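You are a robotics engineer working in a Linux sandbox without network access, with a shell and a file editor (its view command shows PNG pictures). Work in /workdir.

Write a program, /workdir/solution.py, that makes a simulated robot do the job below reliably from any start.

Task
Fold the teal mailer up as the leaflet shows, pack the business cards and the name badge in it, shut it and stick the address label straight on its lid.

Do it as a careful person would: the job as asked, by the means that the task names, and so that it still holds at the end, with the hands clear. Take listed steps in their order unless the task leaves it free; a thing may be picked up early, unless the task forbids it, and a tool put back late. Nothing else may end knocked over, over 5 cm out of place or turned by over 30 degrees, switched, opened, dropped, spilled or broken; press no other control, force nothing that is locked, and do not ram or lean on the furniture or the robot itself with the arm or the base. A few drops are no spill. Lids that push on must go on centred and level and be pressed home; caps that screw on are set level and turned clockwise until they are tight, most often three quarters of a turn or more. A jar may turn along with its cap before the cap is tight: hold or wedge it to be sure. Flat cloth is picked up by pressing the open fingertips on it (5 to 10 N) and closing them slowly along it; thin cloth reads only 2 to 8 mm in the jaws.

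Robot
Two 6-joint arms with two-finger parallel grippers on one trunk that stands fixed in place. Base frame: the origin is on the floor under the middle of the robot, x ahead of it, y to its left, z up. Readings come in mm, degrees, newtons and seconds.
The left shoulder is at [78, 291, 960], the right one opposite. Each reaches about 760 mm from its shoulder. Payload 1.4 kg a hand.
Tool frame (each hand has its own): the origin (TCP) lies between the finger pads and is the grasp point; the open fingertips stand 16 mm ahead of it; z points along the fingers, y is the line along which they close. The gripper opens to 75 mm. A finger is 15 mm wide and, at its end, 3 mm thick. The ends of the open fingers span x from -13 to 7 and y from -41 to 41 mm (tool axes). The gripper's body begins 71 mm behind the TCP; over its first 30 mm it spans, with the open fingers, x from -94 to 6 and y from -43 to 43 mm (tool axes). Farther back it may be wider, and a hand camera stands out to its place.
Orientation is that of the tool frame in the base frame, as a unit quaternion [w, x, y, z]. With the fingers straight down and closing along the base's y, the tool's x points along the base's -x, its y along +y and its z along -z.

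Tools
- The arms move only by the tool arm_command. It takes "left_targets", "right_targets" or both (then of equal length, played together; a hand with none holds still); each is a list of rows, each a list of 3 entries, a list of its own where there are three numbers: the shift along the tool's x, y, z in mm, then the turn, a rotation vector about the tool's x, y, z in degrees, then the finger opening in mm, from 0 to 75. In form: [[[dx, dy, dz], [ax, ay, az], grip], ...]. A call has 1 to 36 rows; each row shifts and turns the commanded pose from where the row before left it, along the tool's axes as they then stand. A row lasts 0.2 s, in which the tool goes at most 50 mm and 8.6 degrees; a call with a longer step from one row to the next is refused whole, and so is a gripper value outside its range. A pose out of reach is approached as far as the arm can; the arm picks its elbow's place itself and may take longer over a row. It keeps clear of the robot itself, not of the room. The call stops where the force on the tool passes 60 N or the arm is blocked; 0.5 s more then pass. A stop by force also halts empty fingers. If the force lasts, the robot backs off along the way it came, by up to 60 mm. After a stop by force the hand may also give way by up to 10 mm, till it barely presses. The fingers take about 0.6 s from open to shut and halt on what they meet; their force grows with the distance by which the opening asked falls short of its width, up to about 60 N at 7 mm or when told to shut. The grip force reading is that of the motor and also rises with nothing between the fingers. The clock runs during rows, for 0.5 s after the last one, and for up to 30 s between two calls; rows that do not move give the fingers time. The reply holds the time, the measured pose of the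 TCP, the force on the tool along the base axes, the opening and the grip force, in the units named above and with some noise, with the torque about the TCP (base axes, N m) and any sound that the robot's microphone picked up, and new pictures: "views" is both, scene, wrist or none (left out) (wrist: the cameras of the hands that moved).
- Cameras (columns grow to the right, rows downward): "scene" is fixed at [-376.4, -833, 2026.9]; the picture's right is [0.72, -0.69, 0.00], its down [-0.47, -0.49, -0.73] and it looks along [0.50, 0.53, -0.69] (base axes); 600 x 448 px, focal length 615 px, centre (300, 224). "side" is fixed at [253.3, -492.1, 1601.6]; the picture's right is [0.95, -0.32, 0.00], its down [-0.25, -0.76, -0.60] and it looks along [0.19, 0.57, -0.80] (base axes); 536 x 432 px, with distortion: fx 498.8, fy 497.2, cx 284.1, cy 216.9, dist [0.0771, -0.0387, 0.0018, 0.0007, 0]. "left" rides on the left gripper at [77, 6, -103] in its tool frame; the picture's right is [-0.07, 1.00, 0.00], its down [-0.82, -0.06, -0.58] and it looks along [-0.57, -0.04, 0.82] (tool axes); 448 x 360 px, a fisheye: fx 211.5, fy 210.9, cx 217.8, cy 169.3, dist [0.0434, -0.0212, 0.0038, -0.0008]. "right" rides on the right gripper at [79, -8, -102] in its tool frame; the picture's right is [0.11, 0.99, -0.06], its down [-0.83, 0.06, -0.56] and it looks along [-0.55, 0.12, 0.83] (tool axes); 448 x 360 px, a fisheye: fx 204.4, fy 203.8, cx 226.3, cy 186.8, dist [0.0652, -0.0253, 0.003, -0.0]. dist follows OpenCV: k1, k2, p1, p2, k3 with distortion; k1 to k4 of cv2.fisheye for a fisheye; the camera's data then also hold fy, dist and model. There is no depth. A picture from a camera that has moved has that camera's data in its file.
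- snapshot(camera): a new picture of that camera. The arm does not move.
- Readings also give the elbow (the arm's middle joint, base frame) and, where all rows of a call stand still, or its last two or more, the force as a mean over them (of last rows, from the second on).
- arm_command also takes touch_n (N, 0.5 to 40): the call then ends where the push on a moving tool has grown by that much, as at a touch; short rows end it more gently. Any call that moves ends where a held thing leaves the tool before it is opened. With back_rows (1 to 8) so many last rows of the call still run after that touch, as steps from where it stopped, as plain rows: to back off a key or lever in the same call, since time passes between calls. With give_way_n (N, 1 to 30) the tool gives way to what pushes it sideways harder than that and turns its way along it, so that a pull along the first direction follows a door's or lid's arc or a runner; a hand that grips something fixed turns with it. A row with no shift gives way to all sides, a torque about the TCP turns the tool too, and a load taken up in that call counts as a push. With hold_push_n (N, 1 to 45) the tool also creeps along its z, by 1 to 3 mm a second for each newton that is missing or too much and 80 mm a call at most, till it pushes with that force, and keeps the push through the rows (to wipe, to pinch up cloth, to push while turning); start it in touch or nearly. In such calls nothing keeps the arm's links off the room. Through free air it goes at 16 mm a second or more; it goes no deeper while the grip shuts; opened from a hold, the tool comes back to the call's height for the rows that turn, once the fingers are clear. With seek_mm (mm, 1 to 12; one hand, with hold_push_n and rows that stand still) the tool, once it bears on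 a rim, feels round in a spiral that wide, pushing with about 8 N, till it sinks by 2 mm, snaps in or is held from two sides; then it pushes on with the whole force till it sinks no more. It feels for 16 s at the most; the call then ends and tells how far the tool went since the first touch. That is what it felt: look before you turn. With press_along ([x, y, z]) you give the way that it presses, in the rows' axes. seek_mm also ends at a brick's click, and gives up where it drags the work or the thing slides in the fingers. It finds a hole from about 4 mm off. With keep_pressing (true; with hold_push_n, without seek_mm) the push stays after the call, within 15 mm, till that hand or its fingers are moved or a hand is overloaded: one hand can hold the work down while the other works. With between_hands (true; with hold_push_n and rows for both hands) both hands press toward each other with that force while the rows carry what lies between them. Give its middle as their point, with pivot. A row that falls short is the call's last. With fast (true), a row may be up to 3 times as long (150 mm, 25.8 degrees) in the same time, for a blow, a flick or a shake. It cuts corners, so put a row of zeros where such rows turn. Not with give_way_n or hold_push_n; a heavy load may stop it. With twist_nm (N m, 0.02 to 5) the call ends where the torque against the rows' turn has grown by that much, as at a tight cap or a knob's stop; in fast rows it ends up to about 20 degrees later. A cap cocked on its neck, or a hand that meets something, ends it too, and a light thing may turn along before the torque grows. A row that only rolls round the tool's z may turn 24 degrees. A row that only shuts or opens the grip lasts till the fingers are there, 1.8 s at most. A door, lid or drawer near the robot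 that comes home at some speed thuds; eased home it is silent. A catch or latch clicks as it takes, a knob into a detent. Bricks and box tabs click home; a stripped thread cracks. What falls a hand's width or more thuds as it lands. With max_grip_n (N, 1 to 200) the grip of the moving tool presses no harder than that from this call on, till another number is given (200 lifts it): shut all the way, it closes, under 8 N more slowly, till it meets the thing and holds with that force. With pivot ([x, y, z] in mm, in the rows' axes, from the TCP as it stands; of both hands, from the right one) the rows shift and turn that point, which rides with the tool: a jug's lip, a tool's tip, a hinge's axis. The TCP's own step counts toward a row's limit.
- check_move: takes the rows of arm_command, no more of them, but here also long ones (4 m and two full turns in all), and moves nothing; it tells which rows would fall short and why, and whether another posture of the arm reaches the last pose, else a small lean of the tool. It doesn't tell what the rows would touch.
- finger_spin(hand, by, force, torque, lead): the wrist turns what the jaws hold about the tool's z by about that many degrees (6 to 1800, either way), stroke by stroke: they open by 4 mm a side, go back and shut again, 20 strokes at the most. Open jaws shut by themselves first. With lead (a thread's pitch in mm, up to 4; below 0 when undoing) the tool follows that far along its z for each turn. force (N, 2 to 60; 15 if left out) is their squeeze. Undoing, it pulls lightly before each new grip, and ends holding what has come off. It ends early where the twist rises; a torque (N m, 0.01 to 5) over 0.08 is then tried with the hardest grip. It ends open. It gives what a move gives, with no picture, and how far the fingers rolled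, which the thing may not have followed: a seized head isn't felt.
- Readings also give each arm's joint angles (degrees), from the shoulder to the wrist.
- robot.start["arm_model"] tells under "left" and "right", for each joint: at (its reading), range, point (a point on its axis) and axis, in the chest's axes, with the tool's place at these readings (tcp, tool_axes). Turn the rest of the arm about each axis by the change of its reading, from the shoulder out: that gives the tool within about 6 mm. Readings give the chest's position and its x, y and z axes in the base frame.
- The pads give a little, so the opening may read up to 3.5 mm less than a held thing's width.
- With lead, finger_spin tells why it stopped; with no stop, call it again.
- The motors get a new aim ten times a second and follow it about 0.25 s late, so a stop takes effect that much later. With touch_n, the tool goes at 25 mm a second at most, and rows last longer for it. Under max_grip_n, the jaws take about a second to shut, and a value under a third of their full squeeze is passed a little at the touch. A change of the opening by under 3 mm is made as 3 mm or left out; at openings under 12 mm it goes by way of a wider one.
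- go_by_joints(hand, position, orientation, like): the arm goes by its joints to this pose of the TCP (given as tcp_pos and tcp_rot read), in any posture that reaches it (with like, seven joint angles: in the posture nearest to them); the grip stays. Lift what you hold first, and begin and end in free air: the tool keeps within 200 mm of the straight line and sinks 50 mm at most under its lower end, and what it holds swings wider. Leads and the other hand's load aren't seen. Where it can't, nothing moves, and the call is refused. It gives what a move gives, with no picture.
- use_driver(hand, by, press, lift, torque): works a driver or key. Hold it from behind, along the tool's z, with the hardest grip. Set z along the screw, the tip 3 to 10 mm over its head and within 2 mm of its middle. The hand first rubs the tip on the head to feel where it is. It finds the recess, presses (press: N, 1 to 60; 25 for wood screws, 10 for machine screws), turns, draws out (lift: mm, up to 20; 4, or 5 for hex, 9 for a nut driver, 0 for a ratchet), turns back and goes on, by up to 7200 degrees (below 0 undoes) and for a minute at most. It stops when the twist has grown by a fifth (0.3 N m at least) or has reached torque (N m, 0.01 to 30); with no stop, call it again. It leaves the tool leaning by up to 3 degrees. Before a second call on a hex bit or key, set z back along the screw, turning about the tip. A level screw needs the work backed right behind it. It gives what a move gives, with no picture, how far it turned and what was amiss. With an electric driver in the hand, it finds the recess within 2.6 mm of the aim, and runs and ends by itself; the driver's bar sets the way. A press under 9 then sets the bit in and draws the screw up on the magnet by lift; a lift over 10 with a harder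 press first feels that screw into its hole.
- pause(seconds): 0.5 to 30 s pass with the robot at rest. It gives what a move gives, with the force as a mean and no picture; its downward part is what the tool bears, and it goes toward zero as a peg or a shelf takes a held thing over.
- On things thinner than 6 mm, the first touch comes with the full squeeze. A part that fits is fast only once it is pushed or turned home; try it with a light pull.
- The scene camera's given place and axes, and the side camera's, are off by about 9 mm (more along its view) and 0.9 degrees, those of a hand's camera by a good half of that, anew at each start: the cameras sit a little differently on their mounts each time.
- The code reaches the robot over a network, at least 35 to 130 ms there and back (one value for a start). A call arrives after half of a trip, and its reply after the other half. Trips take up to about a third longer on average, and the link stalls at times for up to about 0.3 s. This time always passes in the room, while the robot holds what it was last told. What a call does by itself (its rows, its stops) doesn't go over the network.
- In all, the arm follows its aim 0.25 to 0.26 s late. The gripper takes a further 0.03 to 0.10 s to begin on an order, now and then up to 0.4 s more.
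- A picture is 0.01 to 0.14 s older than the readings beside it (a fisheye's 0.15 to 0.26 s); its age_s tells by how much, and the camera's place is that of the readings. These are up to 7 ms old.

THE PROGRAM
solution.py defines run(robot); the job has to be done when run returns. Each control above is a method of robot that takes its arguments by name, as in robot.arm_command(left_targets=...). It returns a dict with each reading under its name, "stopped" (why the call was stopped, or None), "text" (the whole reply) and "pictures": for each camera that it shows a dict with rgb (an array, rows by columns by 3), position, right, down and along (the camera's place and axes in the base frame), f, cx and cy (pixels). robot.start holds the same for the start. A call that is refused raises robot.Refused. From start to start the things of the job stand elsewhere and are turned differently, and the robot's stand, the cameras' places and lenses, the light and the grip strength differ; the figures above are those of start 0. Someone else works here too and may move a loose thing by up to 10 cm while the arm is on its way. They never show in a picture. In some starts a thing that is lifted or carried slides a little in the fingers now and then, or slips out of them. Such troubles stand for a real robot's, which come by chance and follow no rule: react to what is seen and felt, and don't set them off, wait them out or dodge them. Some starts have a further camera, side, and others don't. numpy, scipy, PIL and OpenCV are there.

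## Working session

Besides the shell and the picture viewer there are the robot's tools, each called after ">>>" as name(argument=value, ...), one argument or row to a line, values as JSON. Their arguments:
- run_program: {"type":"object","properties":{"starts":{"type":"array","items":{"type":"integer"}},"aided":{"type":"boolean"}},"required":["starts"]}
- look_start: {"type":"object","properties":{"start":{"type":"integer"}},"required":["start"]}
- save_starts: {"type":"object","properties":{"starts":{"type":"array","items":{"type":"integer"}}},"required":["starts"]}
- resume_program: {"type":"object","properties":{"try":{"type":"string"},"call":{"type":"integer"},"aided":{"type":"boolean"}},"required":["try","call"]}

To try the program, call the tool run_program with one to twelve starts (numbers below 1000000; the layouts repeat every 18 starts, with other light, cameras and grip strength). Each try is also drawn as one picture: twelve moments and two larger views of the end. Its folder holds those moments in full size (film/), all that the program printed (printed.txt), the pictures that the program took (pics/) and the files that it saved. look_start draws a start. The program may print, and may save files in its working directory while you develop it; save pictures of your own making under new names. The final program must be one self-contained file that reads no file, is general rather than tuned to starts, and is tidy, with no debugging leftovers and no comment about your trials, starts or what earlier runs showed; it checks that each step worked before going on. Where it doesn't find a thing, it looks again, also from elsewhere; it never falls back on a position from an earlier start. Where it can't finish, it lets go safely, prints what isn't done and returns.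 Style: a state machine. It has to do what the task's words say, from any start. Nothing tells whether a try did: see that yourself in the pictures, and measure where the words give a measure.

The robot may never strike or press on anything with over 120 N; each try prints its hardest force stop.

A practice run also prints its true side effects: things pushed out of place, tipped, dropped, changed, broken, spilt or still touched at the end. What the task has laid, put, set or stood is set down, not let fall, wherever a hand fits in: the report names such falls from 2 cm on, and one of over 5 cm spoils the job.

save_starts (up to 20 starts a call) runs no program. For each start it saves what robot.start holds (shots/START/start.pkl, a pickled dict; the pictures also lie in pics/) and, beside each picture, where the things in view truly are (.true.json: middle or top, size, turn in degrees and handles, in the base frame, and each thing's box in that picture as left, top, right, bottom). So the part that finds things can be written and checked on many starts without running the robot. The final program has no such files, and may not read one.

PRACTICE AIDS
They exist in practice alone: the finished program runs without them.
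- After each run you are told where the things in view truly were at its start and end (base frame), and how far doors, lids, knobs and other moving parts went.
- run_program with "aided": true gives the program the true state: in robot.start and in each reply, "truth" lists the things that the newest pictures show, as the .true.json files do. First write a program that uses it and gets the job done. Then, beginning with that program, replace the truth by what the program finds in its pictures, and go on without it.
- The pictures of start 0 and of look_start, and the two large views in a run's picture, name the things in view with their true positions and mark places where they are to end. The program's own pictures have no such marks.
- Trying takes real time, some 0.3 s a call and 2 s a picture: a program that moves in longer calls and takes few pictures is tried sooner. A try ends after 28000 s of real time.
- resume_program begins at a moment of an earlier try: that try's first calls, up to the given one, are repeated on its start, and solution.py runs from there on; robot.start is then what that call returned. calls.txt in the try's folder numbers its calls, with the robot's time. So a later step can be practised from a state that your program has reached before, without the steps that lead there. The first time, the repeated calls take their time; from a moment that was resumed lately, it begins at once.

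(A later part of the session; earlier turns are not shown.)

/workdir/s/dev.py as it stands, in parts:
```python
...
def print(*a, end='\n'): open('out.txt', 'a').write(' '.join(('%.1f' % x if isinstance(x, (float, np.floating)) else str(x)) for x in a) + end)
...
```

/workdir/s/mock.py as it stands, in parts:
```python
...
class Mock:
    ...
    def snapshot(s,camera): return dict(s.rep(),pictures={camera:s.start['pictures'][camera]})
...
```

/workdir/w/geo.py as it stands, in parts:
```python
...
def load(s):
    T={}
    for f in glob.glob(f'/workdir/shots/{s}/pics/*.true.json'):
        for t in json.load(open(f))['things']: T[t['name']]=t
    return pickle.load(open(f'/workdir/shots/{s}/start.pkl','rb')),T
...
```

```bash
cd /workdir && cat s/42_things.py s/72_handling.py s/65_eyes.py
```

```text
CARDS, BADGE, LABEL, FEEDER = 'business cards', 'name badge', 'address label', 'label feeder'
ITEMS, STUCK_LABEL = (CARDS, BADGE), 'label on the lid'
FEEDER_BEHIND_LABEL = 44.0
TINTS = {
    'blue': lambda view: (np.log(view.colour[..., 2] / view.colour[..., :2].max(-1)) - 0.08) / 0.3,
    'orange': lambda view: (np.log(view.red / view.colour[..., 1:].max(-1)) - 0.08) / 0.3,
    'pale': lambda view: np.minimum((view.red - 0.3) / 0.25, 3 - np.ptp(np.log(view.colour), axis=-1) / 0.12),
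    'light': lambda view: (view.red - 0.35) / 0.3}

# How a thing's top looks. A patch is (tint, 1 if it has the tint or 0 if not, x from, x to, y from,
# y to) and is mirrored in y. A border is (tint, 1 if the tint is inside or -1, x from, x to, y).
Looks = namedtuple('Looks', 'size patches borders')
LOOKS = {
    CARDS: Looks(np.array([90.0, 56, 18]),
                 [('blue', 1, 37, 43, -22, 22), ('pale', 1, -35, 22, -18, 18), ('blue', 0, 36, 44, 37, 47),
                  ('blue', 0, 52, 60, -25, 25), ('orange', 0, -45, 55, 20, 36)],
                 [('blue', 1, 35.3, 45, 28), ('light', 1, -45, 35.3, 28)]),
    BADGE: Looks(np.array([72.0, 36, 16]),
                 [('orange', 1, -28, 28, 14, 16), ('orange', 0, -20, 20, -5, 5), ('orange', 1, 31.5, 34, -12, 12),
                  ('orange', 0, -30, 30, 40, 50), ('orange', 0, 58, 66, -15, 15)],
                 [('orange', -1, -29.6, 29.6, 10.9), ('orange', 1, -36, 36, 18)]),
    LABEL: Looks(np.array([78.0, 56, 0]),
                 [('light', 1, -12, 34, -23, 23), ('light', 0, 0, 90, 35, 50), ('light', 0, 47, 92, -25, 25),
                  ('pale', 1, -36, 36, 21, 24)],
                 [('light', 1, -39, 39, 28)]),
    STUCK_LABEL: Looks(np.array([78.0, 56, 0]),
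                       [('light', 1, -15, 15, -23, 23), ('light', 0, -35, 35, 33, 45), ('light', 0, 43, 47, -22, 22),
                        ('light', 0, -47, -43, -22, 22), ('pale', 1, -36, 36, 21, 24)],
                       [('light', 1, -39, 39, 28)]),
    FEEDER: Looks(np.array([118.0, 120, 75.5]), [], [])}


class Thing(namedtuple('Thing', 'name pose scale')):
    """A thing seen. Its frame lies in the middle of its top, with x along its length."""

    @property
    def size(self):
        return LOOKS[self.name].size * [self.scale, self.scale, 1]

    def block(self):
        return self.pose @ shift(0, 0, -self.size[Z] / 2), self.size / 2

    def face(self):
        """Points spread over its top."""
        return carry(self.pose, self.size * patch_points(-0.5, 0.5, -0.5, 0.5))

    def corners(self):
        pose, half = self.block()
        return carry(pose, half * list(itertools.product((-1, 1), repeat=3)))


def patch_points(x0, x1, y0, y1):
    return np.array(list(itertools.product(np.linspace(x0, x1, 4), np.linspace(y0, y1, 4), [0])))


def likeness(name, view, poses, scale=1.0):
    """From 0 to 1, how well the picture shows a thing's top at each of these poses."""
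    tints = {tint: TINTS[tint](view).clip(0, 1) for tint, *_ in LOOKS[name].patches}
    patches = [(tint, wanted, scale * patch_points(*area) * [1, mirror, 1])
               for tint, wanted, *area in LOOKS[name].patches for mirror in ((1, -1) if area[2] > 0 else (1,))]
    shares = [1 - np.abs(sample(tints[tint], view.project(carry(poses, points)), 0.5) - wanted).mean(-1) for tint, wanted, points in patches]
    return np.mean(shares, 0) * np.min(shares, 0)


def fit_thing(guess, views, pose_spread=(15, 15, 1, 0.01, 0.01, 15), reaches=(7, 5, 3, 2, 2)):
    """Fits a thing's pose and size to its borders; also gives the share of them that is seen."""
    name, state, thing = guess.name, np.zeros(7), guess
    spread = np.r_[pose_spread, 0.05 if name in ITEMS else 1e-3]
    tints = [{tint: TINTS[tint](view) for tint, *_ in LOOKS[name].borders} for view in views]
    for reach in reaches:
        rows, misses, tried = [], [], 0
        for (view, images), (tint, inside, x0, x1, y) in itertools.product(zip(views, tints), LOOKS[name].borders):
            flat, outward = along_edges([(x0, -y), (x1, -y), (x1, y), (x0, y)], 4)
            points, outward = carry(thing.pose, flat * thing.scale), outward @ thing.pose[:3, :3].T
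            if name == BADGE and inside > 0:
                points[((place(view.pose) - points) * outward).sum(1) > 0, Z] -= thing.size[Z]
            pixels, normals, gains = view.across(points, np.cross(thing.pose[:3, 2], outward), outward)
            steps = np.linspace(-1, 1, 21) * max(reach * np.median(norm(gains, axis=1)), 2)
            before, after = (sample(images[tint], pixels[:, None] + (steps[:, None] + d) * normals[:, None], np.nan) for d in (-0.7, 0.7))
            fall = np.nan_to_num(inside * (before - after))
            found, miss = peaks(fall, fall, steps, 0.1)
            levers = points - place(thing.pose)
            rows.append(np.c_[gains, np.radians(np.cross(levers, gains)), (gains * (flat @ thing.pose[:3, :3].T)).sum(1)][found])
            misses.append(miss[found])
            tried += len(points)
        rows, misses = np.vstack(rows), np.concatenate(misses)
        step, _ = robust_step(rows, misses, state, spread, max(reach / 3, 0.8), 2.5)
        state += step
        thing = Thing(name, nudge(guess.pose, state), guess.scale + state[6])
    return (np.abs(misses - rows @ step) < 1.5).sum() / tried, thing


def spot_thing(name, view, height):
    """How surely (0 to 1), and where on a level at this height, a picture shows a thing's top."""
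    tint, _, *area = LOOKS[name].patches[0]
    level = level_points(np.arange(200, 840, 4.0), np.arange(-720, 640, 4.0), height)
    tinted = sample(TINTS[tint](view).clip(0, 1), view.project(level))
    lone = (tinted - cv2.blur(tinted, (27, 27))) * (unit(place(view.pose) - level)[..., Z] > 0.45)
    lone = cv2.blur(lone, (max(1, int(min(area[1] - area[0], area[3] - area[2]) / 5)),) * 2).ravel()
    anchors = level.reshape(-1, 3)[np.argsort(-lone)[:np.clip((lone > 0.35).sum(), 1, 900)]]
    poses = (shift(*anchors.T)[:, None] @ turn(Z, np.arange(0, 360, 12)) @ shift(*-patch_points(*area).mean(0))).reshape(-1, 4, 4)
    scores, finds = likeness(name, view, poses), []
    for _ in range(4):
        best = scores.argmax()
        share, thing = fit_thing(Thing(name, poses[best], 1.0), [view])
        finds.append((max(scores[best], likeness(name, view, thing.pose[None], thing.scale)[0]) * share ** 4, thing))
        scores[norm(place(poses) - place(poses[best]), axis=1) < 60] = 0
    return max(finds, key=lambda find: find[0])


# ----------------------------------------------------------------------- moves in a thing's frame

def on_item(item, half_turn, tilt):
    """A grip across an item's width, with the hand leaning back along its length."""
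    return turn(Z, half_turn) @ shift(2, 0, 3 + 7 * abs(sin(tilt)) - item.size[Z]) @ turn(Y, 180 - tilt)


def pick_script(hand, item, hold):
    """Brings the open jaws down round an item."""
    wide = min(item.size[Y] + 22, WIDE_OPEN)
    return [Step(hand, [Way(shift(0, 0, 45) @ hold, wide)], True), Step(hand, [Way(hold, wide, speed=10)] * 2)]


def put_script(hand, grip, hold, depth, seat=np.eye(4)):
    """Brings an item in along its length, so much above its seat, and sets it down."""
    def at(x, z, opening=grip, back=0.0, speed=8):
        return Way(seat @ shift(x, 0, z) @ hold @ shift(0, 0, -back), opening, speed=speed)

    loose = min(grip + 16, WIDE_OPEN)
    return [Step(hand, [at(-24, depth + 8)], True),
            Step(hand, [at(-3, depth), at(-3, depth / 2), at(0, 2.5), at(0, 2.5)]),
            Step(hand, [at(0, 2.5, loose)] * 4 + [at(0, depth - 15, loose, 25, 12)])]


def seat_in_mailer(item):
    """Where an item's top belongs: at the back, clear of where the wings and the flap come down."""
    return shift({CARDS: 34, BADGE: -38}[item.name], min(HALF_DEPTH - item.size[X] / 2, 11), item.size[Z] + CARD / 2) @ turn(Z, 90)


def snug_script(hand, item, distance):
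    """A fingertip on a packed item's top slides it to the back, while the other hand holds the box."""
    def at(along, above, push=0.0):
        return Way(leaning(hand, *place(item.pose) + [0, along - 18, above], 0.7), 0, (0, 0.4 * push, -push), 6 + above / 6)

    other = OTHER[hand]
    wall = on_front_wall(other, 90)
    slide = Step(hand, [at(0, 60), at(0, 0), at(0, -1, 3), at(distance, -1, 3), at(distance, 2), at(distance - 10, 60)], True)
    return pinch(other, wall) + [slide] + unpinch(other, wall)


def rake_frames(item, headings):
    """Frames beyond the item's edges in these directions from its middle, with x pointing away from it."""
    edges = np.minimum(*(item.size[:2, None] / 2 / np.maximum(np.abs([cos(headings), sin(headings)]), 0.01)))
    return item.pose @ turn(Z, headings) @ shift(edges + 8, 0, 0)


def rake_script(hand, length, tilt, roll):
    """The shut fingers bear on an item's edge from beyond it and draw it along."""
    def at(x, z, tilt):
        return shift(x, 0, z) @ turn(Y, 180 - tilt) @ turn(Z, roll)

    after, end = min(tilt, max(tilt - 15, 15)), -length - 12
    return [Step(hand, [Way(at(-10, 35, tilt))], True),
            Step(hand, [Way(at(2, 5, tilt)), Way(at(2, -7, tilt), force=down(1.5)), Way(at(end, -8, after), force=down(1.5), speed=9),
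                        Way(at(end + 5, -6, after)), Way(at(end + 5, 40, after))])]


def on_label(x, z, swing, pitch, side, back=0.0):
    """Jaws round the label's free end; with a swing they come from aside and take a corner."""
    corner = -16 * np.clip(swing / 30, -1, 1)
    return shift(x, corner, z) @ turn(Z, swing) @ tip(-back, 0, 0, (cos(pitch), 0, -sin(pitch)), (0, side, 0))


def peel_script(hand, swing, pitch, side):
    def at(x, z, back=0.0, pitch=pitch):
        return on_label(x, z, swing, pitch, side, back)

    return [Step(hand, [Way(at(-27, 14, 38), 26)], True),
            Step(hand, [Way(at(-27, 2, 24), 24), Way(at(-27, 0), 24, speed=8), Way(at(-27, 0), 24)]),
            Step(hand, [Way(at(-27, 0), 12)] + [Way(at(-27, 0))] * 4
                 + [Way(at(-25, 10), speed=5), Way(at(-21, 25), speed=5), Way(at(-17, 45), speed=5), Way(at(-20, 85), speed=8)])]


def lay_script(hand, swing, side):
    """Rolls the label down from its far end; the other hand pins it while the jaws draw off."""
    def at(x, z, pitch, back=0.0):
        return on_label(x, z, swing, pitch, side, back)

    return ([Step(hand, [Way(at(-19, 65, 18))], True)],
            [Step(hand, [Way(at(-19, 50, 30), speed=8)] + [Way(at(*stage), speed=5) for stage in ((-19, 36, 30), (-24, 20, 25), (-28, 6, 22))])],
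            [Step(hand, [Way(at(-28, 9, 22), 12)] * 4 + [Way(at(-28, 9, 22, 30), 12, speed=5), Way(at(-28, 35, 22, 70), 12)])])


def pin_steps(hand, seat):
    """Steps that hold the label's far half down on the lid, and that leave it."""
    high, on = (leaning(hand, *place(seat @ shift(16, 0, z)), 0.9) for z in (35, 1))
    return [Step(hand, [Way(high), Way(on), Way(on, force=down(6))], True)], [Step(hand, [Way(on), Way(high)])]


# ------------------------------------------------------------------------------------- looking

SIGHT_LINE = 19                                 # the middle of the unhidden field, above a camera's axis
SURE = 0.28                                     # least score of a thing that is really seen


class Eyes:
    """Keeps the bench model true, with the cameras on the hands."""
    LOOKOUTS = ((330, 480), (430, 300), (400, 100), (300, 30), (300, 200))

    def __init__(self, hands):
        self.hands, self.bench, self.random = hands, hands.bench, hands.random
        self.fixed = {'floor'}                  # creases that can no longer move

    def look_round(self, hand):
        views = []
        for x, y in self.LOOKOUTS:
            self.hands.go(hand, lookout(hand, x, -y * SIDE[hand], 1000), WIDE_OPEN)
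            views.append(self.hands.look(hand))
        return views

    def calibration_poses(self, hand, blank, count):
        """Varied poses over the blank from which a hand's camera sees most of it."""
        arm, random, tries = self.hands[hand], self.random, 5000
        tips = random.uniform([300, -170, 70], [560, 170, 230], (tries, 3))
        tips += [0, place(blank)[Y] / 2 - 60 * SIDE[hand], place(blank)[Z]]
        poses = (shift(*tips.T) @ turn(X, SIDE[hand] * random.uniform(-15, 65, tries))
                 @ turn(Y, 180 - random.uniform(-15, 55, tries)) @ turn(Z, random.uniform(-180, 180, tries)))
        joints, margin = joints_for(hand, poses)
        seen = arm.camera.share_seen(poses @ arm.mount, carry(blank, EDGE_POINTS[::12]))
        good = np.flatnonzero((margin > 8) & (seen > 0.5))
        good = good[self.hands.clearance(hand, joints[good], WIDE_OPEN) > 25]
        if len(good) < count:
            raise Setback('the blank lies out of sight')
        scaled, chosen = joints[good] / [15, 15, 25, 35, 25, 50], [0]
        while len(chosen) < count:
            chosen.append(norm(scaled[:, None] - scaled[chosen], axis=-1).min(1).argmax())
        left, tour, at = list(good[chosen]), [], arm.joints
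        while left:
            tour.append(left.pop(np.abs(joints[left] - at).max(1).argmin()))
            at = joints[tour[-1]]
        return poses[tour]

    def circle_blank(self, hand):
        """One hand's pictures of the bench and the flat blank, and the blank's rough pose."""
        views = self.look_round(hand)
        (share, blank), view = max(((find_blank(view, self.bench.height), view) for view in views), key=lambda f: f[0][0])
        if share < 0.4:
            raise Setback('no flat mailer is to be seen')
        blank = view.pose @ inv(sight_blank(view, blank).camera)
        self.bench.corner[Z, 3] = place(blank)[Z]
        over_blank = norm(GRID[..., :2] - place(blank)[:2], axis=-1) < 120
        self.bench.set_clutter(np.where(over_blank, 20, self.bench.clutter))
        for pose in self.calibration_poses(hand, blank, 30):
            self.hands.go(hand, pose)
            views.append(self.hands.look(hand))
        self.hands.park(hand)
        return views, blank

    def survey(self):
        """Calibrates both arms on the flat blank, finds the things and maps the bench."""
        hands, bench = self.hands, self.bench
        for hand in sorted(HANDS, key=lambda hand: SIDE[hand] * place(hands[hand].pose)[Y]):
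            hands.park(hand)
        (left, blank), (right, _) = (self.circle_blank(hand) for hand in HANDS)
        guesses = {view: find_blank(view, bench.height)[1] for view in left + right}
        for _ in range(2):
            surveys = [ArmSurvey(views, [sight_blank(view, guesses[view]) for view in views]) for views in (left, right)]
            (hands[LEFT].errors, hands[RIGHT].errors), blank = calibrate(surveys, blank)
            for view in guesses:
                hands[view.hand].correct(view)
                guesses[view] = blank
        for survey in surveys:
            arm = hands[survey.hand]
            arm.aim = Way(arm.pose, WIDE_OPEN)
            if ((survey.misses(arm.errors, blank) ** 2).sum(1) > 40).mean() > 0.25:
                raise Setback('the pictures of the blank do not agree')
        bench.mailer = Mailer(blank)
        bench.corner[Z, 3] = place(blank)[Z] - CARD / 2
        wide = len(self.LOOKOUTS)
        for name in (CARDS, BADGE, LABEL):
            top = bench.height + LOOKS[FEEDER if name == LABEL else name].size[Z]
            if not (self.spot(name, left[:wide] + right[:wide], top) or self.spot(name, left + right, top, SURE / 2)):
                raise Setback(f'no {name} to be seen')
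        bench.corner, heights = map_bench(left + right, bench.mailer, bench.things.values())
        bench.set_clutter(heights)

    def viewpoint(self, hand, points, direction, distance, screens=()):
        """A pose from which a hand's camera sees some points from about this direction and distance, or None."""
        arm, random, count = self.hands[hand], self.random, 1500
        toward = unit(unit(direction) + random.normal(0, 0.3, (count, 3)) * random.uniform(0, 1.6, (count, 1)))
        ranges = distance * random.uniform(0.92, 1.35, count)
        cameras = (shift(*((points.min(0) + points.max(0)) / 2 + toward * ranges[:, None]).T)
                   @ turn(Z, atan(toward[:, Y], toward[:, X])) @ turn(Y, 180 + np.degrees(np.arccos(toward[:, Z])))
                   @ turn(Z, random.uniform(0, 360, count)) @ turn(X, -SIGHT_LINE))
        poses = cameras @ inv(arm.mount)
        joints, margin = joints_for(hand, poses)
        costs = (60 * norm(toward - unit(direction), axis=1) + 40 * np.abs(ranges / distance - 1) + 0.12 * np.abs(joints[:, 5])
                 + 0.05 * np.abs(joints - arm.joints).max(1) - 150 * arm.camera.share_seen(cameras, points))
        costs += 150 * screened(points, place(cameras), screens).mean(1)
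        costs[(margin < 8) | (self.hands.clearance(hand, joints, WIDE_OPEN) < 32)] = np.inf
        return None if np.isinf(costs.min()) else poses[costs.argmin()]

    def aim(self, hand, points, direction, distance, screens=()):
        """Points a hand's camera at some points, from farther off where there is no room at this distance."""
        for farther in (1, 1.3, 1.6, 2):
            pose = self.viewpoint(hand, points, direction, farther * distance, screens)
            if pose is not None:
                self.hands.go(hand, pose, WIDE_OPEN)
                return
        raise Setback('there is no place to look from')

    def note(self, thing):
        if thing.name == LABEL and place(thing.pose)[Z] > self.bench.height + LOOKS[FEEDER].size[Z] - 7:
            if thing.pose[:3, 0] @ self.bench.corner[:3, 0] < 0:
                thing = thing._replace(pose=thing.pose @ turn(Z, 180))
            self.bench.things[FEEDER] = Thing(FEEDER, thing.pose @ shift(FEEDER_BEHIND_LABEL, 0, 0), 1.0)
        self.bench.things[thing.name] = thing
        return thing

    def spot(self, name, views, top, least=SURE):
        """Searches pictures for a thing whose top lies at this height, and notes it."""
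        score, thing = max((spot_thing(name, view, top) for view in views), key=lambda find: find[0])
        return self.note(thing) if score > least else None

    def find(self, name, hand):
        """A close look at a thing; where it is not, wider looks from other sides."""
        top, screens = place(self.bench.things[name].pose)[Z], self.bench.mailer.blocks() if name in ITEMS else ()
        for distance, stray in ((210, 0), (320, 0), (320, 0.5), (360, 0.5), (360, 0.8)):
            for _ in range(2):
                last = place(self.bench.things[name].pose)
                direction = UP + 0.3 * unit(SHOULDER[hand] - last) + self.random.normal(0, stray, 3) * [1, 1, 0]
                self.aim(hand, self.bench.things[name].face(), direction, distance, screens)
                thing = self.spot(name, [self.hands.look(hand)], top)
                if thing is None:
                    break
                if distance == 210 and norm(place(thing.pose) - last) < 40:
                    return thing
                distance, stray = 210, 0
        raise Setback(f'no {name} to be seen')

    def still_there(self, name, hand):
        """Whether, seen from where the hand is, a thing lies where it lay before."""
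        before = self.bench.things[name]
        share, thing = fit_thing(before, [self.hands.look(hand)])
        return share > 0.45 and norm(place(thing.pose) - place(before.pose)) < 7

    def slip_of_label(self, holder):
        """How the held label has shifted and turned in the jaws, as the other hand sees it against the lid."""
        label, hand = self.hands[holder].held(), OTHER[holder]
        finds = [(0.45, label)]
        for distance in (200, 240, 220, 270, 250, 300, 330):
            pose = self.viewpoint(hand, label.corners(), UP + 0.3 * (label.pose[:3, 2] - [0, SIDE[hand], 0]), distance)
            if pose is None or unit(place(pose @ self.hands[hand].mount - label.pose)) @ label.pose[:3, 2] < 0.55:
                continue
            self.hands.go(hand, pose, WIDE_OPEN)
            view = self.hands.look(hand)
            finds += [fit_thing(label._replace(pose=label.pose @ shift(-27, 0, 0) @ turn(Z, yaw) @ shift(27, 0, 0)), [view], (6, 6, 3, 5, 5, 8))
                      for yaw in (0, -8, 8, -16, 16, -24, 24)]
            if max(share for share, _ in finds) > 0.7:
                break
        _, seen = max(finds, key=lambda find: find[0])
        slip = inv(label.pose) @ seen.pose
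        LOG('held', len(finds) // 7, '%.2f' % _, place(slip), rotvec_of(slip))
        return shift(*place(slip)[:2], 0) @ turn(Z, yaw_of(slip))

    def watch(self, unsure=()):
        """The free hands bring the mailer's model up to date, from other places where need be; gives their views."""
        seen = self.bench.mailer
        free = sorted((hand for hand in HANDS if self.hands[hand].load is None), key=lambda hand: apart(self.hands[hand].pose, seen.pose))
        for stray in (0, 0.2, 0.4, 0.6):
            aimed_at, points = seen, seen.edges()[0][::10]
            for hand in free:
                self.aim(hand, points, self.random.normal((-0.35, -0.7 * SIDE[hand], 1), (stray, stray, 0)),
                         150 + 0.28 * norm(np.ptp(points, axis=0)) + 100 * stray)
            views = [self.hands.look(hand) for hand in free]
            error, seen = self.track(views, unsure)
            if self.bench.inset(place(seen.pose)) < 0:
                seen = self.bench.mailer
            elif error < 0.12:
                self.bench.mailer = seen
                if apart(seen.pose, aimed_at.pose)[0] < 40:
                    return views
        raise Setback('the mailer is not to be made out')

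    def track(self, views, unsure):
        held = [self.hands[hand].held() for hand in HANDS if self.hands[hand].load]
        packed = [item._replace(pose=self.bench.mailer.pose @ item.pose) for item in self.bench.packed.values()]
        for view, thing in itertools.product(views, [*self.bench.things.values(), *held, *packed]):
            view.overlook(thing)
        return find_mailer(self.bench.mailer, views, set(unsure) - self.fixed, set(PANEL) - self.fixed, self.random)
```

```bash
cd /workdir && python3 - <<'E'
import glob,json,re
d='runs/154_start720001'
T={int(l.split()[0]):float(l.split()[1]) for l in open(d+'/calls.txt')}
P=sorted(glob.glob(d+'/pics/*.png'))
o=[]
for p in P[:140]:
    j=json.load(open(p[:-3]+'json'))
    o.append((p.split('/')[-1][:-4],[int(x) for x in j['position']]))
print(j.keys())
for x in o: print(x[0],*x[1],end=' | ')
E
```

```text
dict_keys(['position', 'right', 'down', 'along', 'f', 'cx', 'cy', 'fy', 'dist', 'model', 'age_s'])
000_left 186 51 1111 | 000_right 229 -244 1129 | 000_scene 74 783 1721 | 000_side 504 -703 1412 | 005_left 238 425 1094 | 007_left 314 306 1079 | 010_left 300 166 1071 | 012_left 228 121 1083 | 015_left 217 240 1110 | 017_left 365 333 1051 | 020_left 403 193 1113 | 022_left 361 -91 1105 | 025_left 279 3 1066 | 027_left 352 227 1077 | 030_left 274 207 1094 | 032_left 309 187 921 | 035_left 402 300 931 | 037_left 446 213 955 | 040_left 562 95 937 | 042_left 593 111 995 | 045_left 239 301 951 | 047_left 278 343 998 | 050_left 242 236 1010 | 052_left 217 22 1048 | 055_left 183 -60 1022 | 057_left 391 141 1054 | 060_left 338 17 889 | 062_left 215 176 960 | 065_left 276 17 898 | 067_left 242 204 1018 | 070_left 332 256 1042 | 072_left 372 159 1001 | 075_left 357 -112 1024 | 077_left 301 104 1112 | 080_left 230 159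 1085 | 082_left 197 44 1035 | 084_left 238 10 1050 | 087_left 284 -121 909 | 089_left 543 205 1073 | 093_right 236 -423 1093 | 095_right 311 -304 1079 | 098_right 298 -167 1073 | 100_right 226 -122 1084 | 102_right 214 -242 1108 | 105_right 209 -255 1055 | 107_right 207 -312 972 | 109_right 237 -322 905 | 112_right 195 -212 1013 | 114_right 234 -299 980 | 116_right 389 -160 961 | 119_right 327 -143 915 | 121_right 248 -116 1076 | 123_right 429 -28 979 | 126_right 561 -194 992 | 128_right 516 -383 888 | 130_right 385 -353 983 | 133_right 429 -274 1087 | 135_right 408 76 1073 | 137_right 294 -15 1082 | 139_right 291 -212 1083 | 142_right 448 -267 1037 | 146_right 477 -236 1048 | 148_right 460 57 1095 | 150_right 285 62 1101 | 152_right 276 -94 1072 | 155_right 164 35 993 | 157_right 193 -98 988 | 159_right 312 -136 1060 | 161_right 187 -31 940 | 164_right 427 -138 1042 | 166_right 283 -248 1064 | 168_right 183 -180 1072 | 170_right 374 -227 1125 | 173_right 348 147 900 | 178_right 598 -255 983 | 186_right 480 -245 955 | 189_right 516 -352 891 | 217_right 340 -221 1069 | 218_left 363 214 1065 | 236_left 356 209 1067 | 237_right 337 -215 1107 | 245_left 390 201 1070 | 246_right 369 -223 1080 | 263_right 399 -216 1118 | 264_left 405 193 1067 | 288_left 394 158 1065 | 289_right 375 -187 1082 | 308_left 308 177 1093 | 309_right 312 -137 1081 | 312_right 391 -306 972 | 314_right 353 -312 1074 | 316_right 347 -278 1070 | 318_right 435 -317 1119 | 321_right 366 -139 1086 | 324_right 306 -159 1093 | 325_left 303 172 1095 | 328_right 386 -307 971 | 330_right 367 -300 1079 | 332_right 271 -54 929 | 335_right 386 -345 1122 | 337_right 388 -113 1042 | 340_right 300 -159 1089 | 341_left 296 170 1101 | 344_right 387 -312 969 | 346_right 368 -302 1062 | 348_right 270 -149 1033 | 351_right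 445 -387 1084 | 353_right 391 -226 1094 | 356_right 297 -155 1089 | 357_left 305 164 1088 | 367_right 296 -259 1081 | 368_left 304 64 1090 | 387_right 289 -275 1085 | 388_left 291 68 1105 | 404_right 294 -267 1082 | 406_left 297 62 1091 | 414_left 334 160 1081 | 415_right 323 -172 1089 | 436_left 334 151 1079 | 437_right 335 -165 1084 | 449_left 318 162 1101 | 450_right 316 -159 1089 | 476_right 339 -81 1072 | 477_left 338 228 1075 | 505_left 337 135 1081 | 506_right 348 -157 1065 | 520_left 337 108 1082 | 521_right 339 -192 1066 | 524_right 449 -390 966 | 528_right 384 -379 854 | 538_left 326 105 1087 | 547_right 329 -197 1074 | 548_left 326 108 1080 | 551_right 368 -100 1000 | 554_right 383 -313 971 | 556_right 339 -307 1069 | 558_right 447 -232 1072 | 560_right 337 -321 1117 | 563_right 355 -153 1091 | 566_right 336 -194 1073 | 
```

```bash
cd /workdir && cat > /tmp/m.py <<'E'
import sys,cv2,numpy as np,glob
d=sys.argv[1]; ims=[]
for n in sys.argv[3:]:
    p=glob.glob(f'{d}/pics/{int(n):03d}_*.png')[0]; im=cv2.imread(p); im=cv2.resize(im,(448,360)); cv2.putText(im,p.split('/')[-1][:-4],(4,16),0,0.55,(0,255,255),2); ims.append(im)
c=int(sys.argv[2])
while len(ims)%c: ims.append(ims[0]*0)
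cv2.imwrite('/tmp/m.png',np.vstack([np.hstack(ims[i:i+c]) for i in range(0,len(ims),c)]))
E
python3 /tmp/m.py runs/154_start720001 3 186 189 217 263 289 309 312 314 332; sed -n 172,220p runs/154_start720001/calls.txt | awk '{printf "%s:%s%s ", $1,$2,substr($4,1,1)}'
```

```text
172:321.0a 173:322.5a 174:323.8a 175:325.1a 176:326.3a 177:327.5a 178:328.4a 179:329.2a 180:330.9a 181:335.1a 182:338.1a 183:338.3s 184:338.4s 185:344.5a 186:345.4a 187:346.2a 188:349.4a 189:354.1a 190:359.2a 191:362.2a 192:364.1a 193:367.3a 194:379.9p 195:383.2a 196:385.6a 197:390.2a 198:395.0a 199:395.1s 200:395.2s 201:400.6a 202:403.6a 203:405.2a 204:407.6a 205:412.7a 206:414.7a 207:414.8s 208:415.0s 209:419.6a 210:420.4a 211:421.2a 212:424.6a 213:429.5a 214:430.3a 215:431.2a 216:434.8a 217:435.7a 218:448.3p 219:452.1a 220:455.2a 
```

View /tmp/m.png

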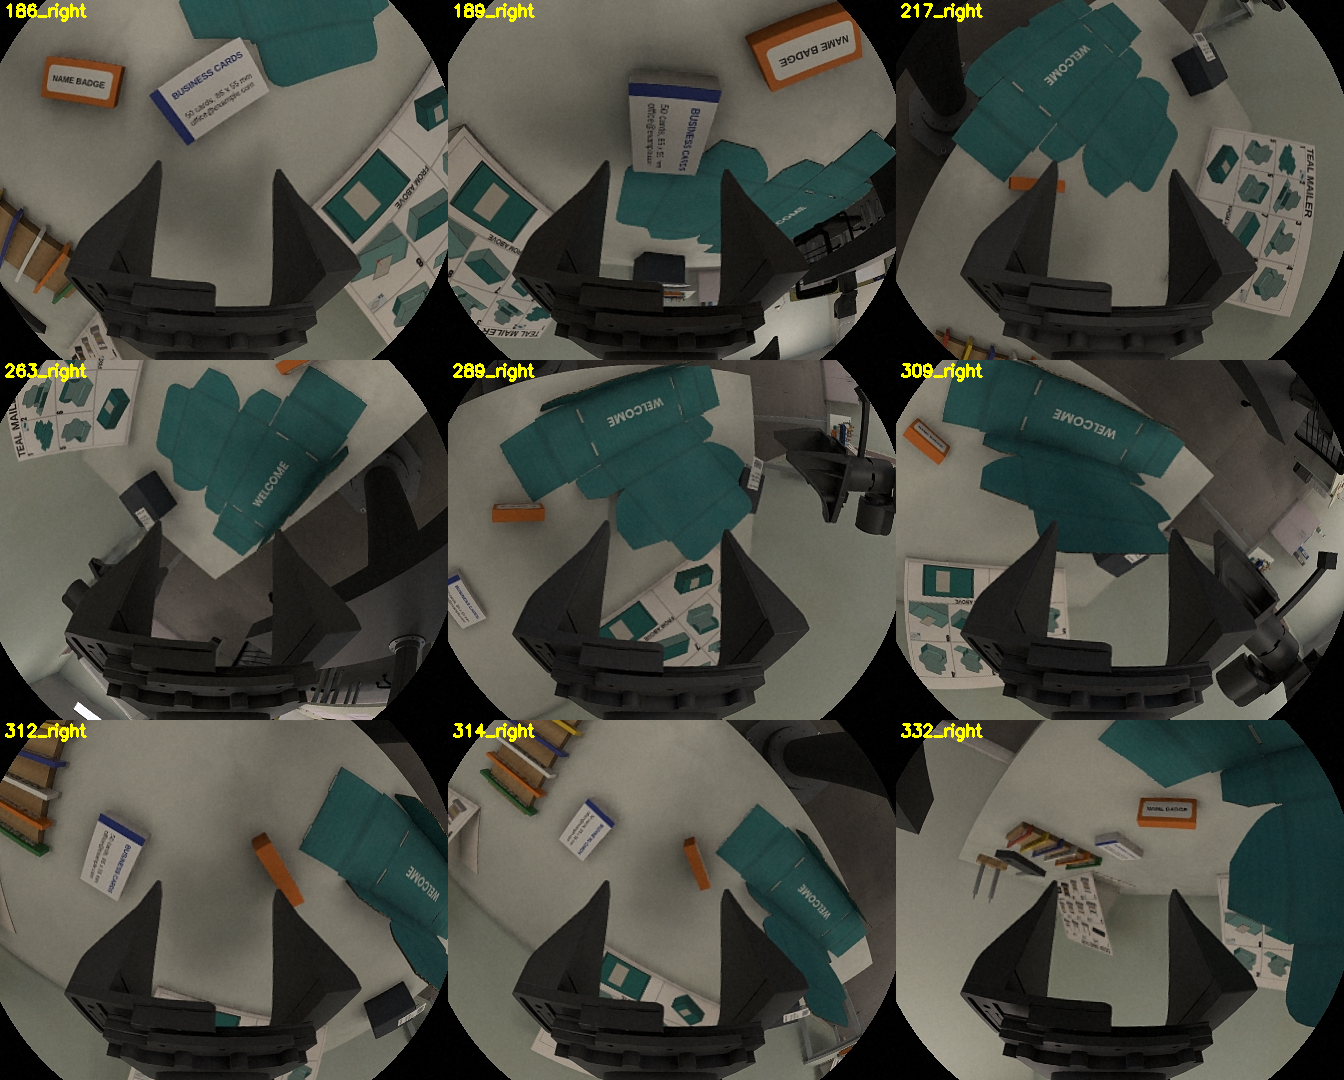

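```bash
cd /workdir && cat > /tmp/c.py <<'E'
import glob,sys
d=sys.argv[1]; a,b=int(sys.argv[2]),int(sys.argv[3])
C=[l.split() for l in open(d+'/calls.txt')]
P=[p.split('/')[-1][:-4] for p in sorted(glob.glob(d+'/pics/*.png'),key=lambda p:int(p.split('/')[-1].split('_')[0])) if '/000_' not in p]
i=0
for c in C:
    s=''
    if c[3]=='snapshot': s='='+P[i]; i+=1
    if a<=int(c[0])<=b: print(f'{c[0]}:{float(c[1]):.0f}{c[3][0]}{s}',end=' ')
E
python3 /tmp/c.py runs/154_start720001 140 185; echo; echo; python3 /tmp/c.py runs/154_start720013 360 632; echo; cat s/74_worker.py; grep -n "side" s/70_moves.py
```

```text
140:225s=168_right 141:229a 142:229s=170_right 143:233a 144:233s=173_right 145:238a 146:260a 147:266a 148:266s=178_right 149:275a 150:276a 151:277a 152:282a 153:284a 154:287a 155:287s=186_right 156:292a 157:293s=189_right 158:294a 159:296a 160:297a 161:298a 162:300a 163:301a 164:302a 165:303a 166:308a 167:309a 168:310a 169:312a 170:315a 171:317a 172:321a 173:322a 174:324a 175:325a 176:326a 177:328a 178:328a 179:329a 180:331a 181:335a 182:338a 183:338s=217_right 184:338s=218_left 185:344a 

360:745a 361:747a 362:750a 363:751a 364:759a 365:760a 366:761a 367:762a 368:763a 369:775p 370:780a 371:782a 372:787a 373:790a 374:790s=425_left 375:790s=426_right 376:807a 377:808a 378:809a 379:812a 380:814a 381:816a 382:821a 383:823a 384:824s=436_right 385:824s=437_left 386:828a 387:832a 388:833a 389:837a 390:838a 391:838a 392:844a 393:857p 394:862a 395:864a 396:869a 397:881p 398:885a 399:888a 400:892a 401:896a 402:896s=455_right 403:896s=456_left 404:901a 405:902a 406:902a 407:906a 408:907a 409:910a 410:911a 411:912a 412:917a 413:929p 414:933a 415:936a 416:941a 417:944a 418:944s=472_right 419:944s=473_left 420:950a 421:951a 422:952a 423:954a 424:956a 425:960a 426:960a 427:967a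 428:979p 429:984a 430:986a 431:991a 432:1003p 433:1007a 434:1010a 435:1015a 436:1018a 437:1018s=493_left 438:1019s=494_right 439:1024a 440:1028a 441:1030a 442:1033a 443:1035a 444:1038a 445:1046a 446:1047a 447:1050a 448:1051a 449:1054a 450:1056a 451:1057a 452:1058a 453:1065p 454:1068a 455:1069a 456:1073a 457:1077a 458:1078s=515_right 459:1078s=516_left 460:1083a 461:1086a 462:1090a 463:1092a 464:1097a 465:1099a 466:1099s=523_left 467:1100s=524_right 468:1103a 469:1104a 470:1107a 471:1110a 472:1111a 473:1112a 474:1114a 475:1116a 476:1118a 477:1127a 478:1128a 479:1131a 480:1132a 481:1135a 482:1136a 483:1137a 484:1145a 485:1146g 486:1149a 487:1152a 488:1156a 489:1156s=547_right 490:1156s=548_left 491:1162a 492:1165a 493:1168a 494:1172a 495:1174a 496:1174s=555_left 497:1175s=556_right 498:1179a 499:1182a 500:1182s=559_left 501:1182s=560_right 502:1189a 503:1190a 504:1193a 505:1198a 506:1201a 507:1201s=566_left 508:1201s=567_right 509:1206a 510:1209a 511:1211a 512:1214a 513:1217a 514:1219a 515:1219s=574_right 516:1219s=575_left 517:1222a 518:1223a 519:1226a 520:1230a 521:1231a 522:1233a 523:1240a 524:1243a 525:1244a 526:1247a 527:1248a 528:1250a 529:1250a 530:1254a 531:1254g 532:1258a 533:1262a 534:1265a 535:1265s=595_right 536:1265s=596_left 537:1272a 538:1274a 539:1280a 540:1282a 541:1282s=601_left 542:1282s=602_right 543:1288a 544:1291a 545:1291s=605_left 546:1291s=606_right 547:1298a 548:1300a 549:1303a 550:1309a 551:1311a 552:1311s=613_left 553:1311s=614_right 554:1324a 555:1328a 556:1328s=617_left 557:1328s=618_right 558:1334a 559:1335a 560:1338a 561:1341a 562:1345a 563:1348a 564:1348s=625_left 565:1348s=626_right 566:1352a 567:1354a 568:1354s=629_left 569:1354s=630_right 570:1361a 571:1364a 572:1367a 573:1371a 574:1374a 575:1374s=636_left 576:1374s=637_right 577:1378a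 578:1380a 579:1380s=641_left 580:1380s=642_right 581:1387a 582:1388a 583:1391a 584:1394a 585:1398a 586:1401a 587:1401s=649_left 588:1401s=650_right 589:1405a 590:1411a 591:1411s=653_left 592:1411s=654_right 593:1418a 594:1418a 595:1419a 596:1422a 597:1427a 598:1429a 599:1430s=661_left 600:1430s=662_right 601:1436a 602:1437a 603:1438a 604:1441a 605:1444a 606:1449a 607:1452a 608:1452s=671_left 609:1452s=672_right 610:1456a 611:1458a 612:1459s=675_left 613:1459s=676_right 614:1465a 615:1466a 616:1467a 617:1470a 618:1472a 619:1478a 620:1480a 621:1480s=684_left 622:1480s=685_right 623:1484a 624:1486a 625:1486s=688_left 626:1486s=689_right 627:1490a 628:1492a 629:1492s=692_left 630:1492s=693_right 631:1499a 632:1504a 
# ------------------------------------------------------------------------------ playing scripts

LEANS = np.array([0, -6, 6, -12, 12, -18, 18, -24, 24.0])      # about the line on which the jaws close
SLIGHT_LEANS, NO_LEAN = LEANS[:3], LEANS[:1]


def key_ways(script, hand):
    """Poses and openings that stand for all of a hand's waypoints."""
    ways = [way for step in script if step.hand == hand for way in step.ways]
    marks = np.array([(way.pose[:3] * [70, 70, 70, 1]).ravel() for way in ways])
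    chosen = [0]
    while (gaps := norm(marks[:, None] - marks[chosen], axis=-1).min(1)).max() > 22:
        chosen.append(gaps.argmax())
    return np.array([ways[k].pose for k in chosen]), np.array([ways[k].grip for k in chosen])


def crossing(script, frames):
    """For each frame, the strain of a gripper coming close to the other arm in a script."""
    latest, gaps = {}, np.inf
    for step in script:
        for way in (step.ways[0], step.ways[len(step.ways) // 2], step.ways[-1]):
            joints = pushing_joints(step.hand, joints_for(step.hand, frames @ way.pose)[0], frames[..., :3, :3] @ way.force)
            centres, radii = body_spheres(step.hand, joints, way.grip, True)
            latest[step.hand] = [(centres[..., part, :], radii[part]) for part in (GRIPPER, BERTH)]
            for (gripper, _), (_, berth) in itertools.permutations(latest.values(), 2):
                gaps = np.minimum(gaps, sphere_gap(gripper, berth))
    return 2 * np.clip(10 - gaps, 0, 10)


class Worker:
    """Judges where a script can be played, and plays it."""

    def __init__(self, hands):
        self.hands, self.bench = hands, hands.bench
        self.stations = []              # where the fingertips stood after each step of the last script

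    def strains(self, hand, poses, grips, ignoring, frames=None, blocks=()):
        """For each pose: 0 if it is well in reach and clear of everything, else the more the worse."""
        joints, margin = joints_for(hand, poses)
        centres, radii = body_spheres(hand, joints, grips)
        gaps = (self.bench.distance(centres, ignoring) - radii).min(-1)
        above = np.delete(self.bench.above_top(centres) - radii, TIP_SPHERES, -1).min(-1)
        for block in blocks:
            hand_gaps = distance_to_block(carry(inv(frames), centres), *block) - radii
            gaps = np.minimum(gaps, 7 + np.delete(hand_gaps, TIP_SPHERES, -1).min(-1) / 3)
        return 4 * np.maximum(6 - margin, 0) + 3 * np.maximum(12 - gaps, 0) + 3 * np.maximum(2 - above, 0)

    def judge(self, script, frames, ignoring, leans=NO_LEAN, blocks=()):
        """For each frame, the strain of a script played there, and each hand's best lean."""
        total, best, frames = 0, {}, frames[..., None, :, :]
        for hand in {step.hand for step in script}:
            poses, grips = key_ways(script, hand)
            strains = np.array([self.strains(hand, frames @ poses @ turn(Y, lean), grips, ignoring, frames, blocks).max(-1)
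                                + 0.6 * abs(lean) for lean in leans])
            total, best[hand] = total + strains.min(0), leans[strains.argmin(0)]
        return total, best

    def judge_at_mailer(self, script, sites, leans=LEANS):
        """Judges a script in the mailer's frame; a lid that it leaves standing is in the wrists' way."""
        bent = [PANEL[name] for step in script for name in step.folds]
        standing = MOVED_BY[:, PANEL['lid']] & ~MOVED_BY[:, bent].any(1)
        blocks = list(itertools.compress(self.bench.mailer.moved(np.eye(4)).blocks(), standing))
        strains, best = self.judge(script, sites, self.bench.movable, leans, blocks)
        return strains + crossing(script, sites), best

    def sweeps(self, script, frame, leans):
        """For each hand, the spheres (x, y, z, radius) that cover its arm's way through a script."""
        spheres = {}
        for hand, lean in leans.items():
            poses, grips = key_ways(script, hand)
            centres, radii = body_spheres(hand, joints_for(hand, frame @ poses @ turn(Y, lean))[0], grips)
            spheres[hand] = np.c_[centres.reshape(-1, 3), np.tile(radii, len(poses))]
        return spheres

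    def withdraw(self, hand):
        """Lets go of the mailer, if the hand is at it, and draws the fingers out the way they point."""
        arm = self.hands[hand]
        if self.bench.clearance(*arm.spheres(arm.joints, arm.width)) > 20:
            return
        here, opening = arm.pose, min(arm.width + 22, WIDE_OPEN) if arm.width > arm.aim.grip + 0.3 else arm.width
        poses = shift(*(60 * unit(UP * np.c_[[0.3, 0.8, 2, 6]] - here[:3, 2])).T) @ here
        strains = self.strains(hand, poses, opening, (MAILER,) + ITEMS)
        self.hands.follow(hand, [Way(here, arm.aim.grip)] + [Way(here, opening)] * 3 + [Way(poses[strains.argmin()], opening)])

    def play(self, script, frame, leans=None):
        self.stations = []
        for step in script:
            lean = turn(Y, leans[step.hand] if leans else 0)
            ways = [way._replace(pose=frame @ way.pose @ lean, force=frame[:3, :3] @ way.force) for way in step.ways]
            if step.routed:
                self.hands.go(step.hand, ways[0].pose, ways[0].grip)
                self.hands.settle(step.hand)
                ways = ways[1:]
            if step.steer:
                self.hands.steer(step.hand, ways, step.steer)
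            else:
                self.hands.follow(step.hand, ways)
            if step.firm:
                self.hands.press_on(step.hand)
            if step.width and not step.width[0] < self.hands[step.hand].width < step.width[1]:
                raise Setback(f'the {step.hand} hand does not hold what it should')
            if step.rest:
                self.hands.wait(step.rest)
            self.stations.append(place(inv(frame) @ self.hands[step.hand].pose))
            self.bench.mailer = self.bench.mailer.folded(step.folds)


15:    """A fingertip pose, by its place, the way the fingers point and the side the camera is on."""
24:    """A pose with the jaws closing along y and the hand leaning out to its own side."""
154:def astride_side(hand, x, z, lean):
155:    """A pose with the jaws closing across a side wall, leaning out by so many degrees."""
159:def side_script(hand, mailer):
160:    """Gets under a side panel, stands it up and rolls its inner half down over the ears."""
165:        return Way(astride_side(hand, x - opening / 2 * cos(lean), z + opening / 2 * sin(lean), lean), opening)
178:        steps += [Step(hand, [Way(astride_side(hand, 246, 64, 63))], True),
192:    pose = astride_side(hand, 98, 29, 2)
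197:    """The jaws lean on the doubled side wall more and more, which shears its tabs into their slots."""
198:    return [Step(hand, [Way(astride_side(hand, 98 + 1.1 * lean, 29, -lean), 0, down(min(0.55 * lean, 15)), 8)])
202:def leave_side(hand, opening):
203:    return [Step(hand, [Way(astride_side(hand, 98, 34, 0), opening), Way(shift(0, -22, 0) @ astride_side(hand, 98, 90, 0), opening, speed=18)])]
206:def straddle_side(hand):
207:    return [Step(hand, leave_side(hand, 32)[0].ways[::-1], True)]
```

```bash
cd /workdir && cat > solution.py <<'E'
def run(robot):
    for c in ('scene', 'side', 'right'):
        r = robot.snapshot(camera=c)
        print([(t['name'], t['centre'], t.get('yaw'), t.get('tilt')) for t in r.get('truth', []) if t['name'] in ('name badge', 'business cards')])
    print(r['right_tcp_pos'], r['right_tcp_rot'], r['right_gripper_width'])
E
python3 /tmp/m.py runs/154_start720013 3 472 473 493 494 515 516 523 524 547; sed -n 154,208p s/70_moves.py
```

```text
def astride_side(hand, x, z, lean):
    """A pose with the jaws closing across a side wall, leaning out by so many degrees."""
    return tip(SIDE[hand] * x, 0, z, (-SIDE[hand] * sin(lean), np.interp(lean, (45, 63), (0.84, 0.4)), -cos(lean)))


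def side_script(hand, mailer):
    """Gets under a side panel, stands it up and rolls its inner half down over the ears."""
    other, s = OTHER[hand], SIDE[hand]
    wall, upright = on_front_wall(other, mailer['front']), on_front_wall(other, 89)

    def outer_tip_at(x, z, lean, opening):
        return Way(astride_side(hand, x - opening / 2 * cos(lean), z + opening / 2 * sin(lean), lean), opening)

    def under(angle, out=0.0):
        return outer_tip_at(103 + out + radius * cos(angle), radius * sin(angle), np.interp(angle, (40, 75), (63, 50)), gape)

    def fork(lean, opening, z, inward, downward):
        return [outer_tip_at(102, z, lean, opening)._replace(force=(-s * inward, 0, -downward), speed=8)] * 3

    curled = mailer[f'{hand} top'] + mailer[f'{hand} inner'] > 40
    steps, start, (radius, gape) = pinch(other, wall), 40, (44, 54) if curled else (95, 0)
    if mailer[f'{hand} outer'] < 35:
        edge, roll = (HALF_WIDTH, 19) if mailer[f'{other} outer'] > 45 else (220, 13)
        rolled = shift(-s * edge, 0, 0) @ turn(Y, -s * roll) @ shift(s * edge, 0, 0)
        steps += [Step(hand, [Way(astride_side(hand, 246, 64, 63))], True),
                  Step(other, [Way(upright), Way(rolled @ on_front_wall(other, 76), speed=7)], width=ONE_WALL),
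                  Step(hand, [under(start)])]
    else:
        start = mailer[f'{hand} outer'] - 18
        steps += [Step(hand, [under(start, 55), under(start)], True)]
    return steps + [
        Step(other, [Way(upright, speed=6), Way(upright, force=down(9))], width=ONE_WALL),
        Step(hand, [under(a) for a in np.linspace(start, 90, 5)] + fork(50, 50, 45, 0.5, 0) + fork(25, 50, 45, 0.5, 0.8) + fork(5, 48, 40, 0.3, 1.3)
             + fork(0, 38, 28, 0.3, 1.3) + fork(0, 25, 29, 0, 0.6), folds={f'{hand} outer': 90, f'{hand} top': 87, f'{hand} inner': 93})
    ] + unpinch(other, upright) + [Step(other, [Way(leaning(other, -s * 170, -60, 120, 0.75), 26, speed=24)])]


def squeeze_step(hand, opening):
    pose = astride_side(hand, 98, 29, 2)
    return Step(hand, [Way(pose, opening, speed=8)] * 3 + [Way(pose)] * 5, width=DOUBLE_WALL)


def lever_steps(hand):
    """The jaws lean on the doubled side wall more and more, which shears its tabs into their slots."""
    return [Step(hand, [Way(astride_side(hand, 98 + 1.1 * lean, 29, -lean), 0, down(min(0.55 * lean, 15)), 8)])
            for lean in (13, 20, 26, 31, 35, 39, 43, 47)]


def leave_side(hand, opening):
    return [Step(hand, [Way(astride_side(hand, 98, 34, 0), opening), Way(shift(0, -22, 0) @ astride_side(hand, 98, 90, 0), opening, speed=18)])]


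def straddle_side(hand):
    return [Step(hand, leave_side(hand, 32)[0].ways[::-1], True)]
```

>>> resume_program(
  try="154_start720001",
  call=164,
  aided=true,
)

```text
start 720001: the program crashed; ended at 302 s after 3 calls; force stops 0; side effects: post cards is still touched; picture: runs/155_start720001/film.png
truly, at the start (base frame, mm): teal mailer middle [407.0, -38.0, 754.0], turned -111.0 degrees; business cards middle [647.0, -264.0, 762.0], turned 76.0 degrees; teal mailer inside top [411.0, -40.0, 755.0], turned -111.0 degrees; name badge middle [434.0, -304.0, 761.0], turned 25.0 degrees; address label middle [601.0, 254.0, 828.0], turned -121.0 degrees; teal mailer front wall middle [329.0, -8.0, 754.0], turned to 0.0 degrees (shut 90.0, open 0.0); teal mailer right inner wall middle [338.0, -217.0, 754.0], turned to 0.0 degrees (shut 90.0, open 0.0); teal mailer right wall top middle [349.0, -189.0, 754.0], turned to 0.0 degrees (shut 90.0, open 0.0); teal mailer left front ear middle [374.0, 106.0, 754.0], turned to -0.0 degrees (shut 90.0, open 0.0); teal mailer right outer wall middle [360.0, -159.0, 754.0], turned to 0.0 degrees (shut 90.0, open 0.0); teal mailer right front ear middle [286.0, -123.0, 754.0], turned to -0.0 degrees (shut 90.0, open 0.0); teal mailer right back ear middle [440.0, -182.0, 754.0], turned to 0.0 degrees (shut 90.0, open 0.0); teal mailer left outer wall middle [454.0, 83.0, 754.0], turned to 0.0 degrees (shut 90.0, open 0.0); teal mailer left wall top middle [465.0, 112.0, 754.0], turned to 0.0 degrees (shut 90.0, open 0.0); teal mailer left inner wall middle [476.0, 141.0, 754.0], turned to 0.0 degrees (shut 90.0, open 0.0); teal mailer right lid wing middle [523.0, -205.0, 754.0], turned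 to 0.0 degrees (shut 90.0, open 0.0)
truly, at the end (base frame, mm): teal mailer middle [374.0, 3.0, 754.0], turned -116.0 degrees; business cards middle [530.0, -240.0, 770.0], turned 75.0 degrees; teal mailer inside top [378.0, 1.0, 755.0], turned -116.0 degrees; name badge middle [434.0, -304.0, 761.0], turned 25.0 degrees; address label middle [601.0, 254.0, 828.0], turned -121.0 degrees; teal mailer right lid wing middle [474.0, -174.0, 754.0], turned to 0.0 degrees (shut 90.0, open 0.0); teal mailer tuck flap middle [595.0, -107.0, 754.0], turned to 0.0 degrees (shut 90.0, open 0.0); teal mailer right back ear middle [394.0, -143.0, 754.0], turned to 0.0 degrees (shut 90.0, open 0.0); teal mailer lid middle [524.0, -71.0, 754.0], turned to 0.0 degrees (shut 90.0, open 0.0); teal mailer back wall middle [450.0, -34.0, 754.0], turned to -0.0 degrees (shut 90.0, open 0.0); teal mailer right wall top middle [303.0, -142.0, 754.0], turned to -0.0 degrees (shut 90.0, open 0.0); teal mailer right outer wall middle [316.0, -113.0, 754.0], turned to 0.0 degrees (shut 90.0, open 0.0); teal mailer right inner wall middle [289.0, -169.0, 754.0], turned to -0.0 degrees (shut 90.0, open 0.0); teal mailer left lid wing middle [576.0, 30.0, 754.0], turned to 0.0 degrees (shut 90.0, open 0.0); teal mailer left back ear middle [502.0, 76.0, 754.0], turned to 0.0 degrees (shut 90.0, open 0.0); name slat middle [498.0, -570.0, 770.0], turned -97.0 degrees
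truly, parts that move: teal mailer front wall turns from 90 (shut) to 0 (open) degrees: 0 at the start, 0 to 0 on the way, 0 at the end; teal mailer right inner wall turns from 90 (shut) to 0 (open) degrees: 0 at the start, 0 to 0 on the way, -0 at the end; teal mailer right wall top turns from 90 (shut) to 0 (open) degrees: 0 at the start, 0 to 0 on the way, -0 at the end; teal mailer left front ear turns from 90 (shut) to 0 (open) degrees: -0 at the start, -0 to -0 on the way, -0 at the end; teal mailer right outer wall turns from 90 (shut) to 0 (open) degrees: 0 at the start, 0 to 0 on the way, 0 at the end; teal mailer right front ear turns from 90 (shut) to 0 (open) degrees: -0 at the start, -0 to -0 on the way, -0 at the end; teal mailer right back ear turns from 90 (shut) to 0 (open) degrees: 0 at the start, 0 to 0 on the way, 0 at the end; teal mailer left outer wall turns from 90 (shut) to 0 (open) degrees: 0 at the start, 0 to 0 on the way, 0 at the end
[('business cards', [530.0, -240.0, 770.0], 75.0, 1), ('name badge', [434.0, -304.0, 761.0], 25.0, 0)]
[('business cards', [530.0, -240.0, 770.0], 75.0, 1), ('name badge', [434.0, -304.0, 761.0], 25.0, 0)]
[('business cards', [530.0, -240.0, 770.0], 75.0, 1), ('name badge', [434.0, -304.0, 761.0], 25.0, 0)]
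Traceback (most recent call last):
  File "solution.py", line 5, in run
    print(r['right_tcp_pos'], r['right_tcp_rot'], r['right_gripper_width'])
          ~^^^^^^^^^^^^^^^^^
KeyError: 'right_tcp_pos'
```

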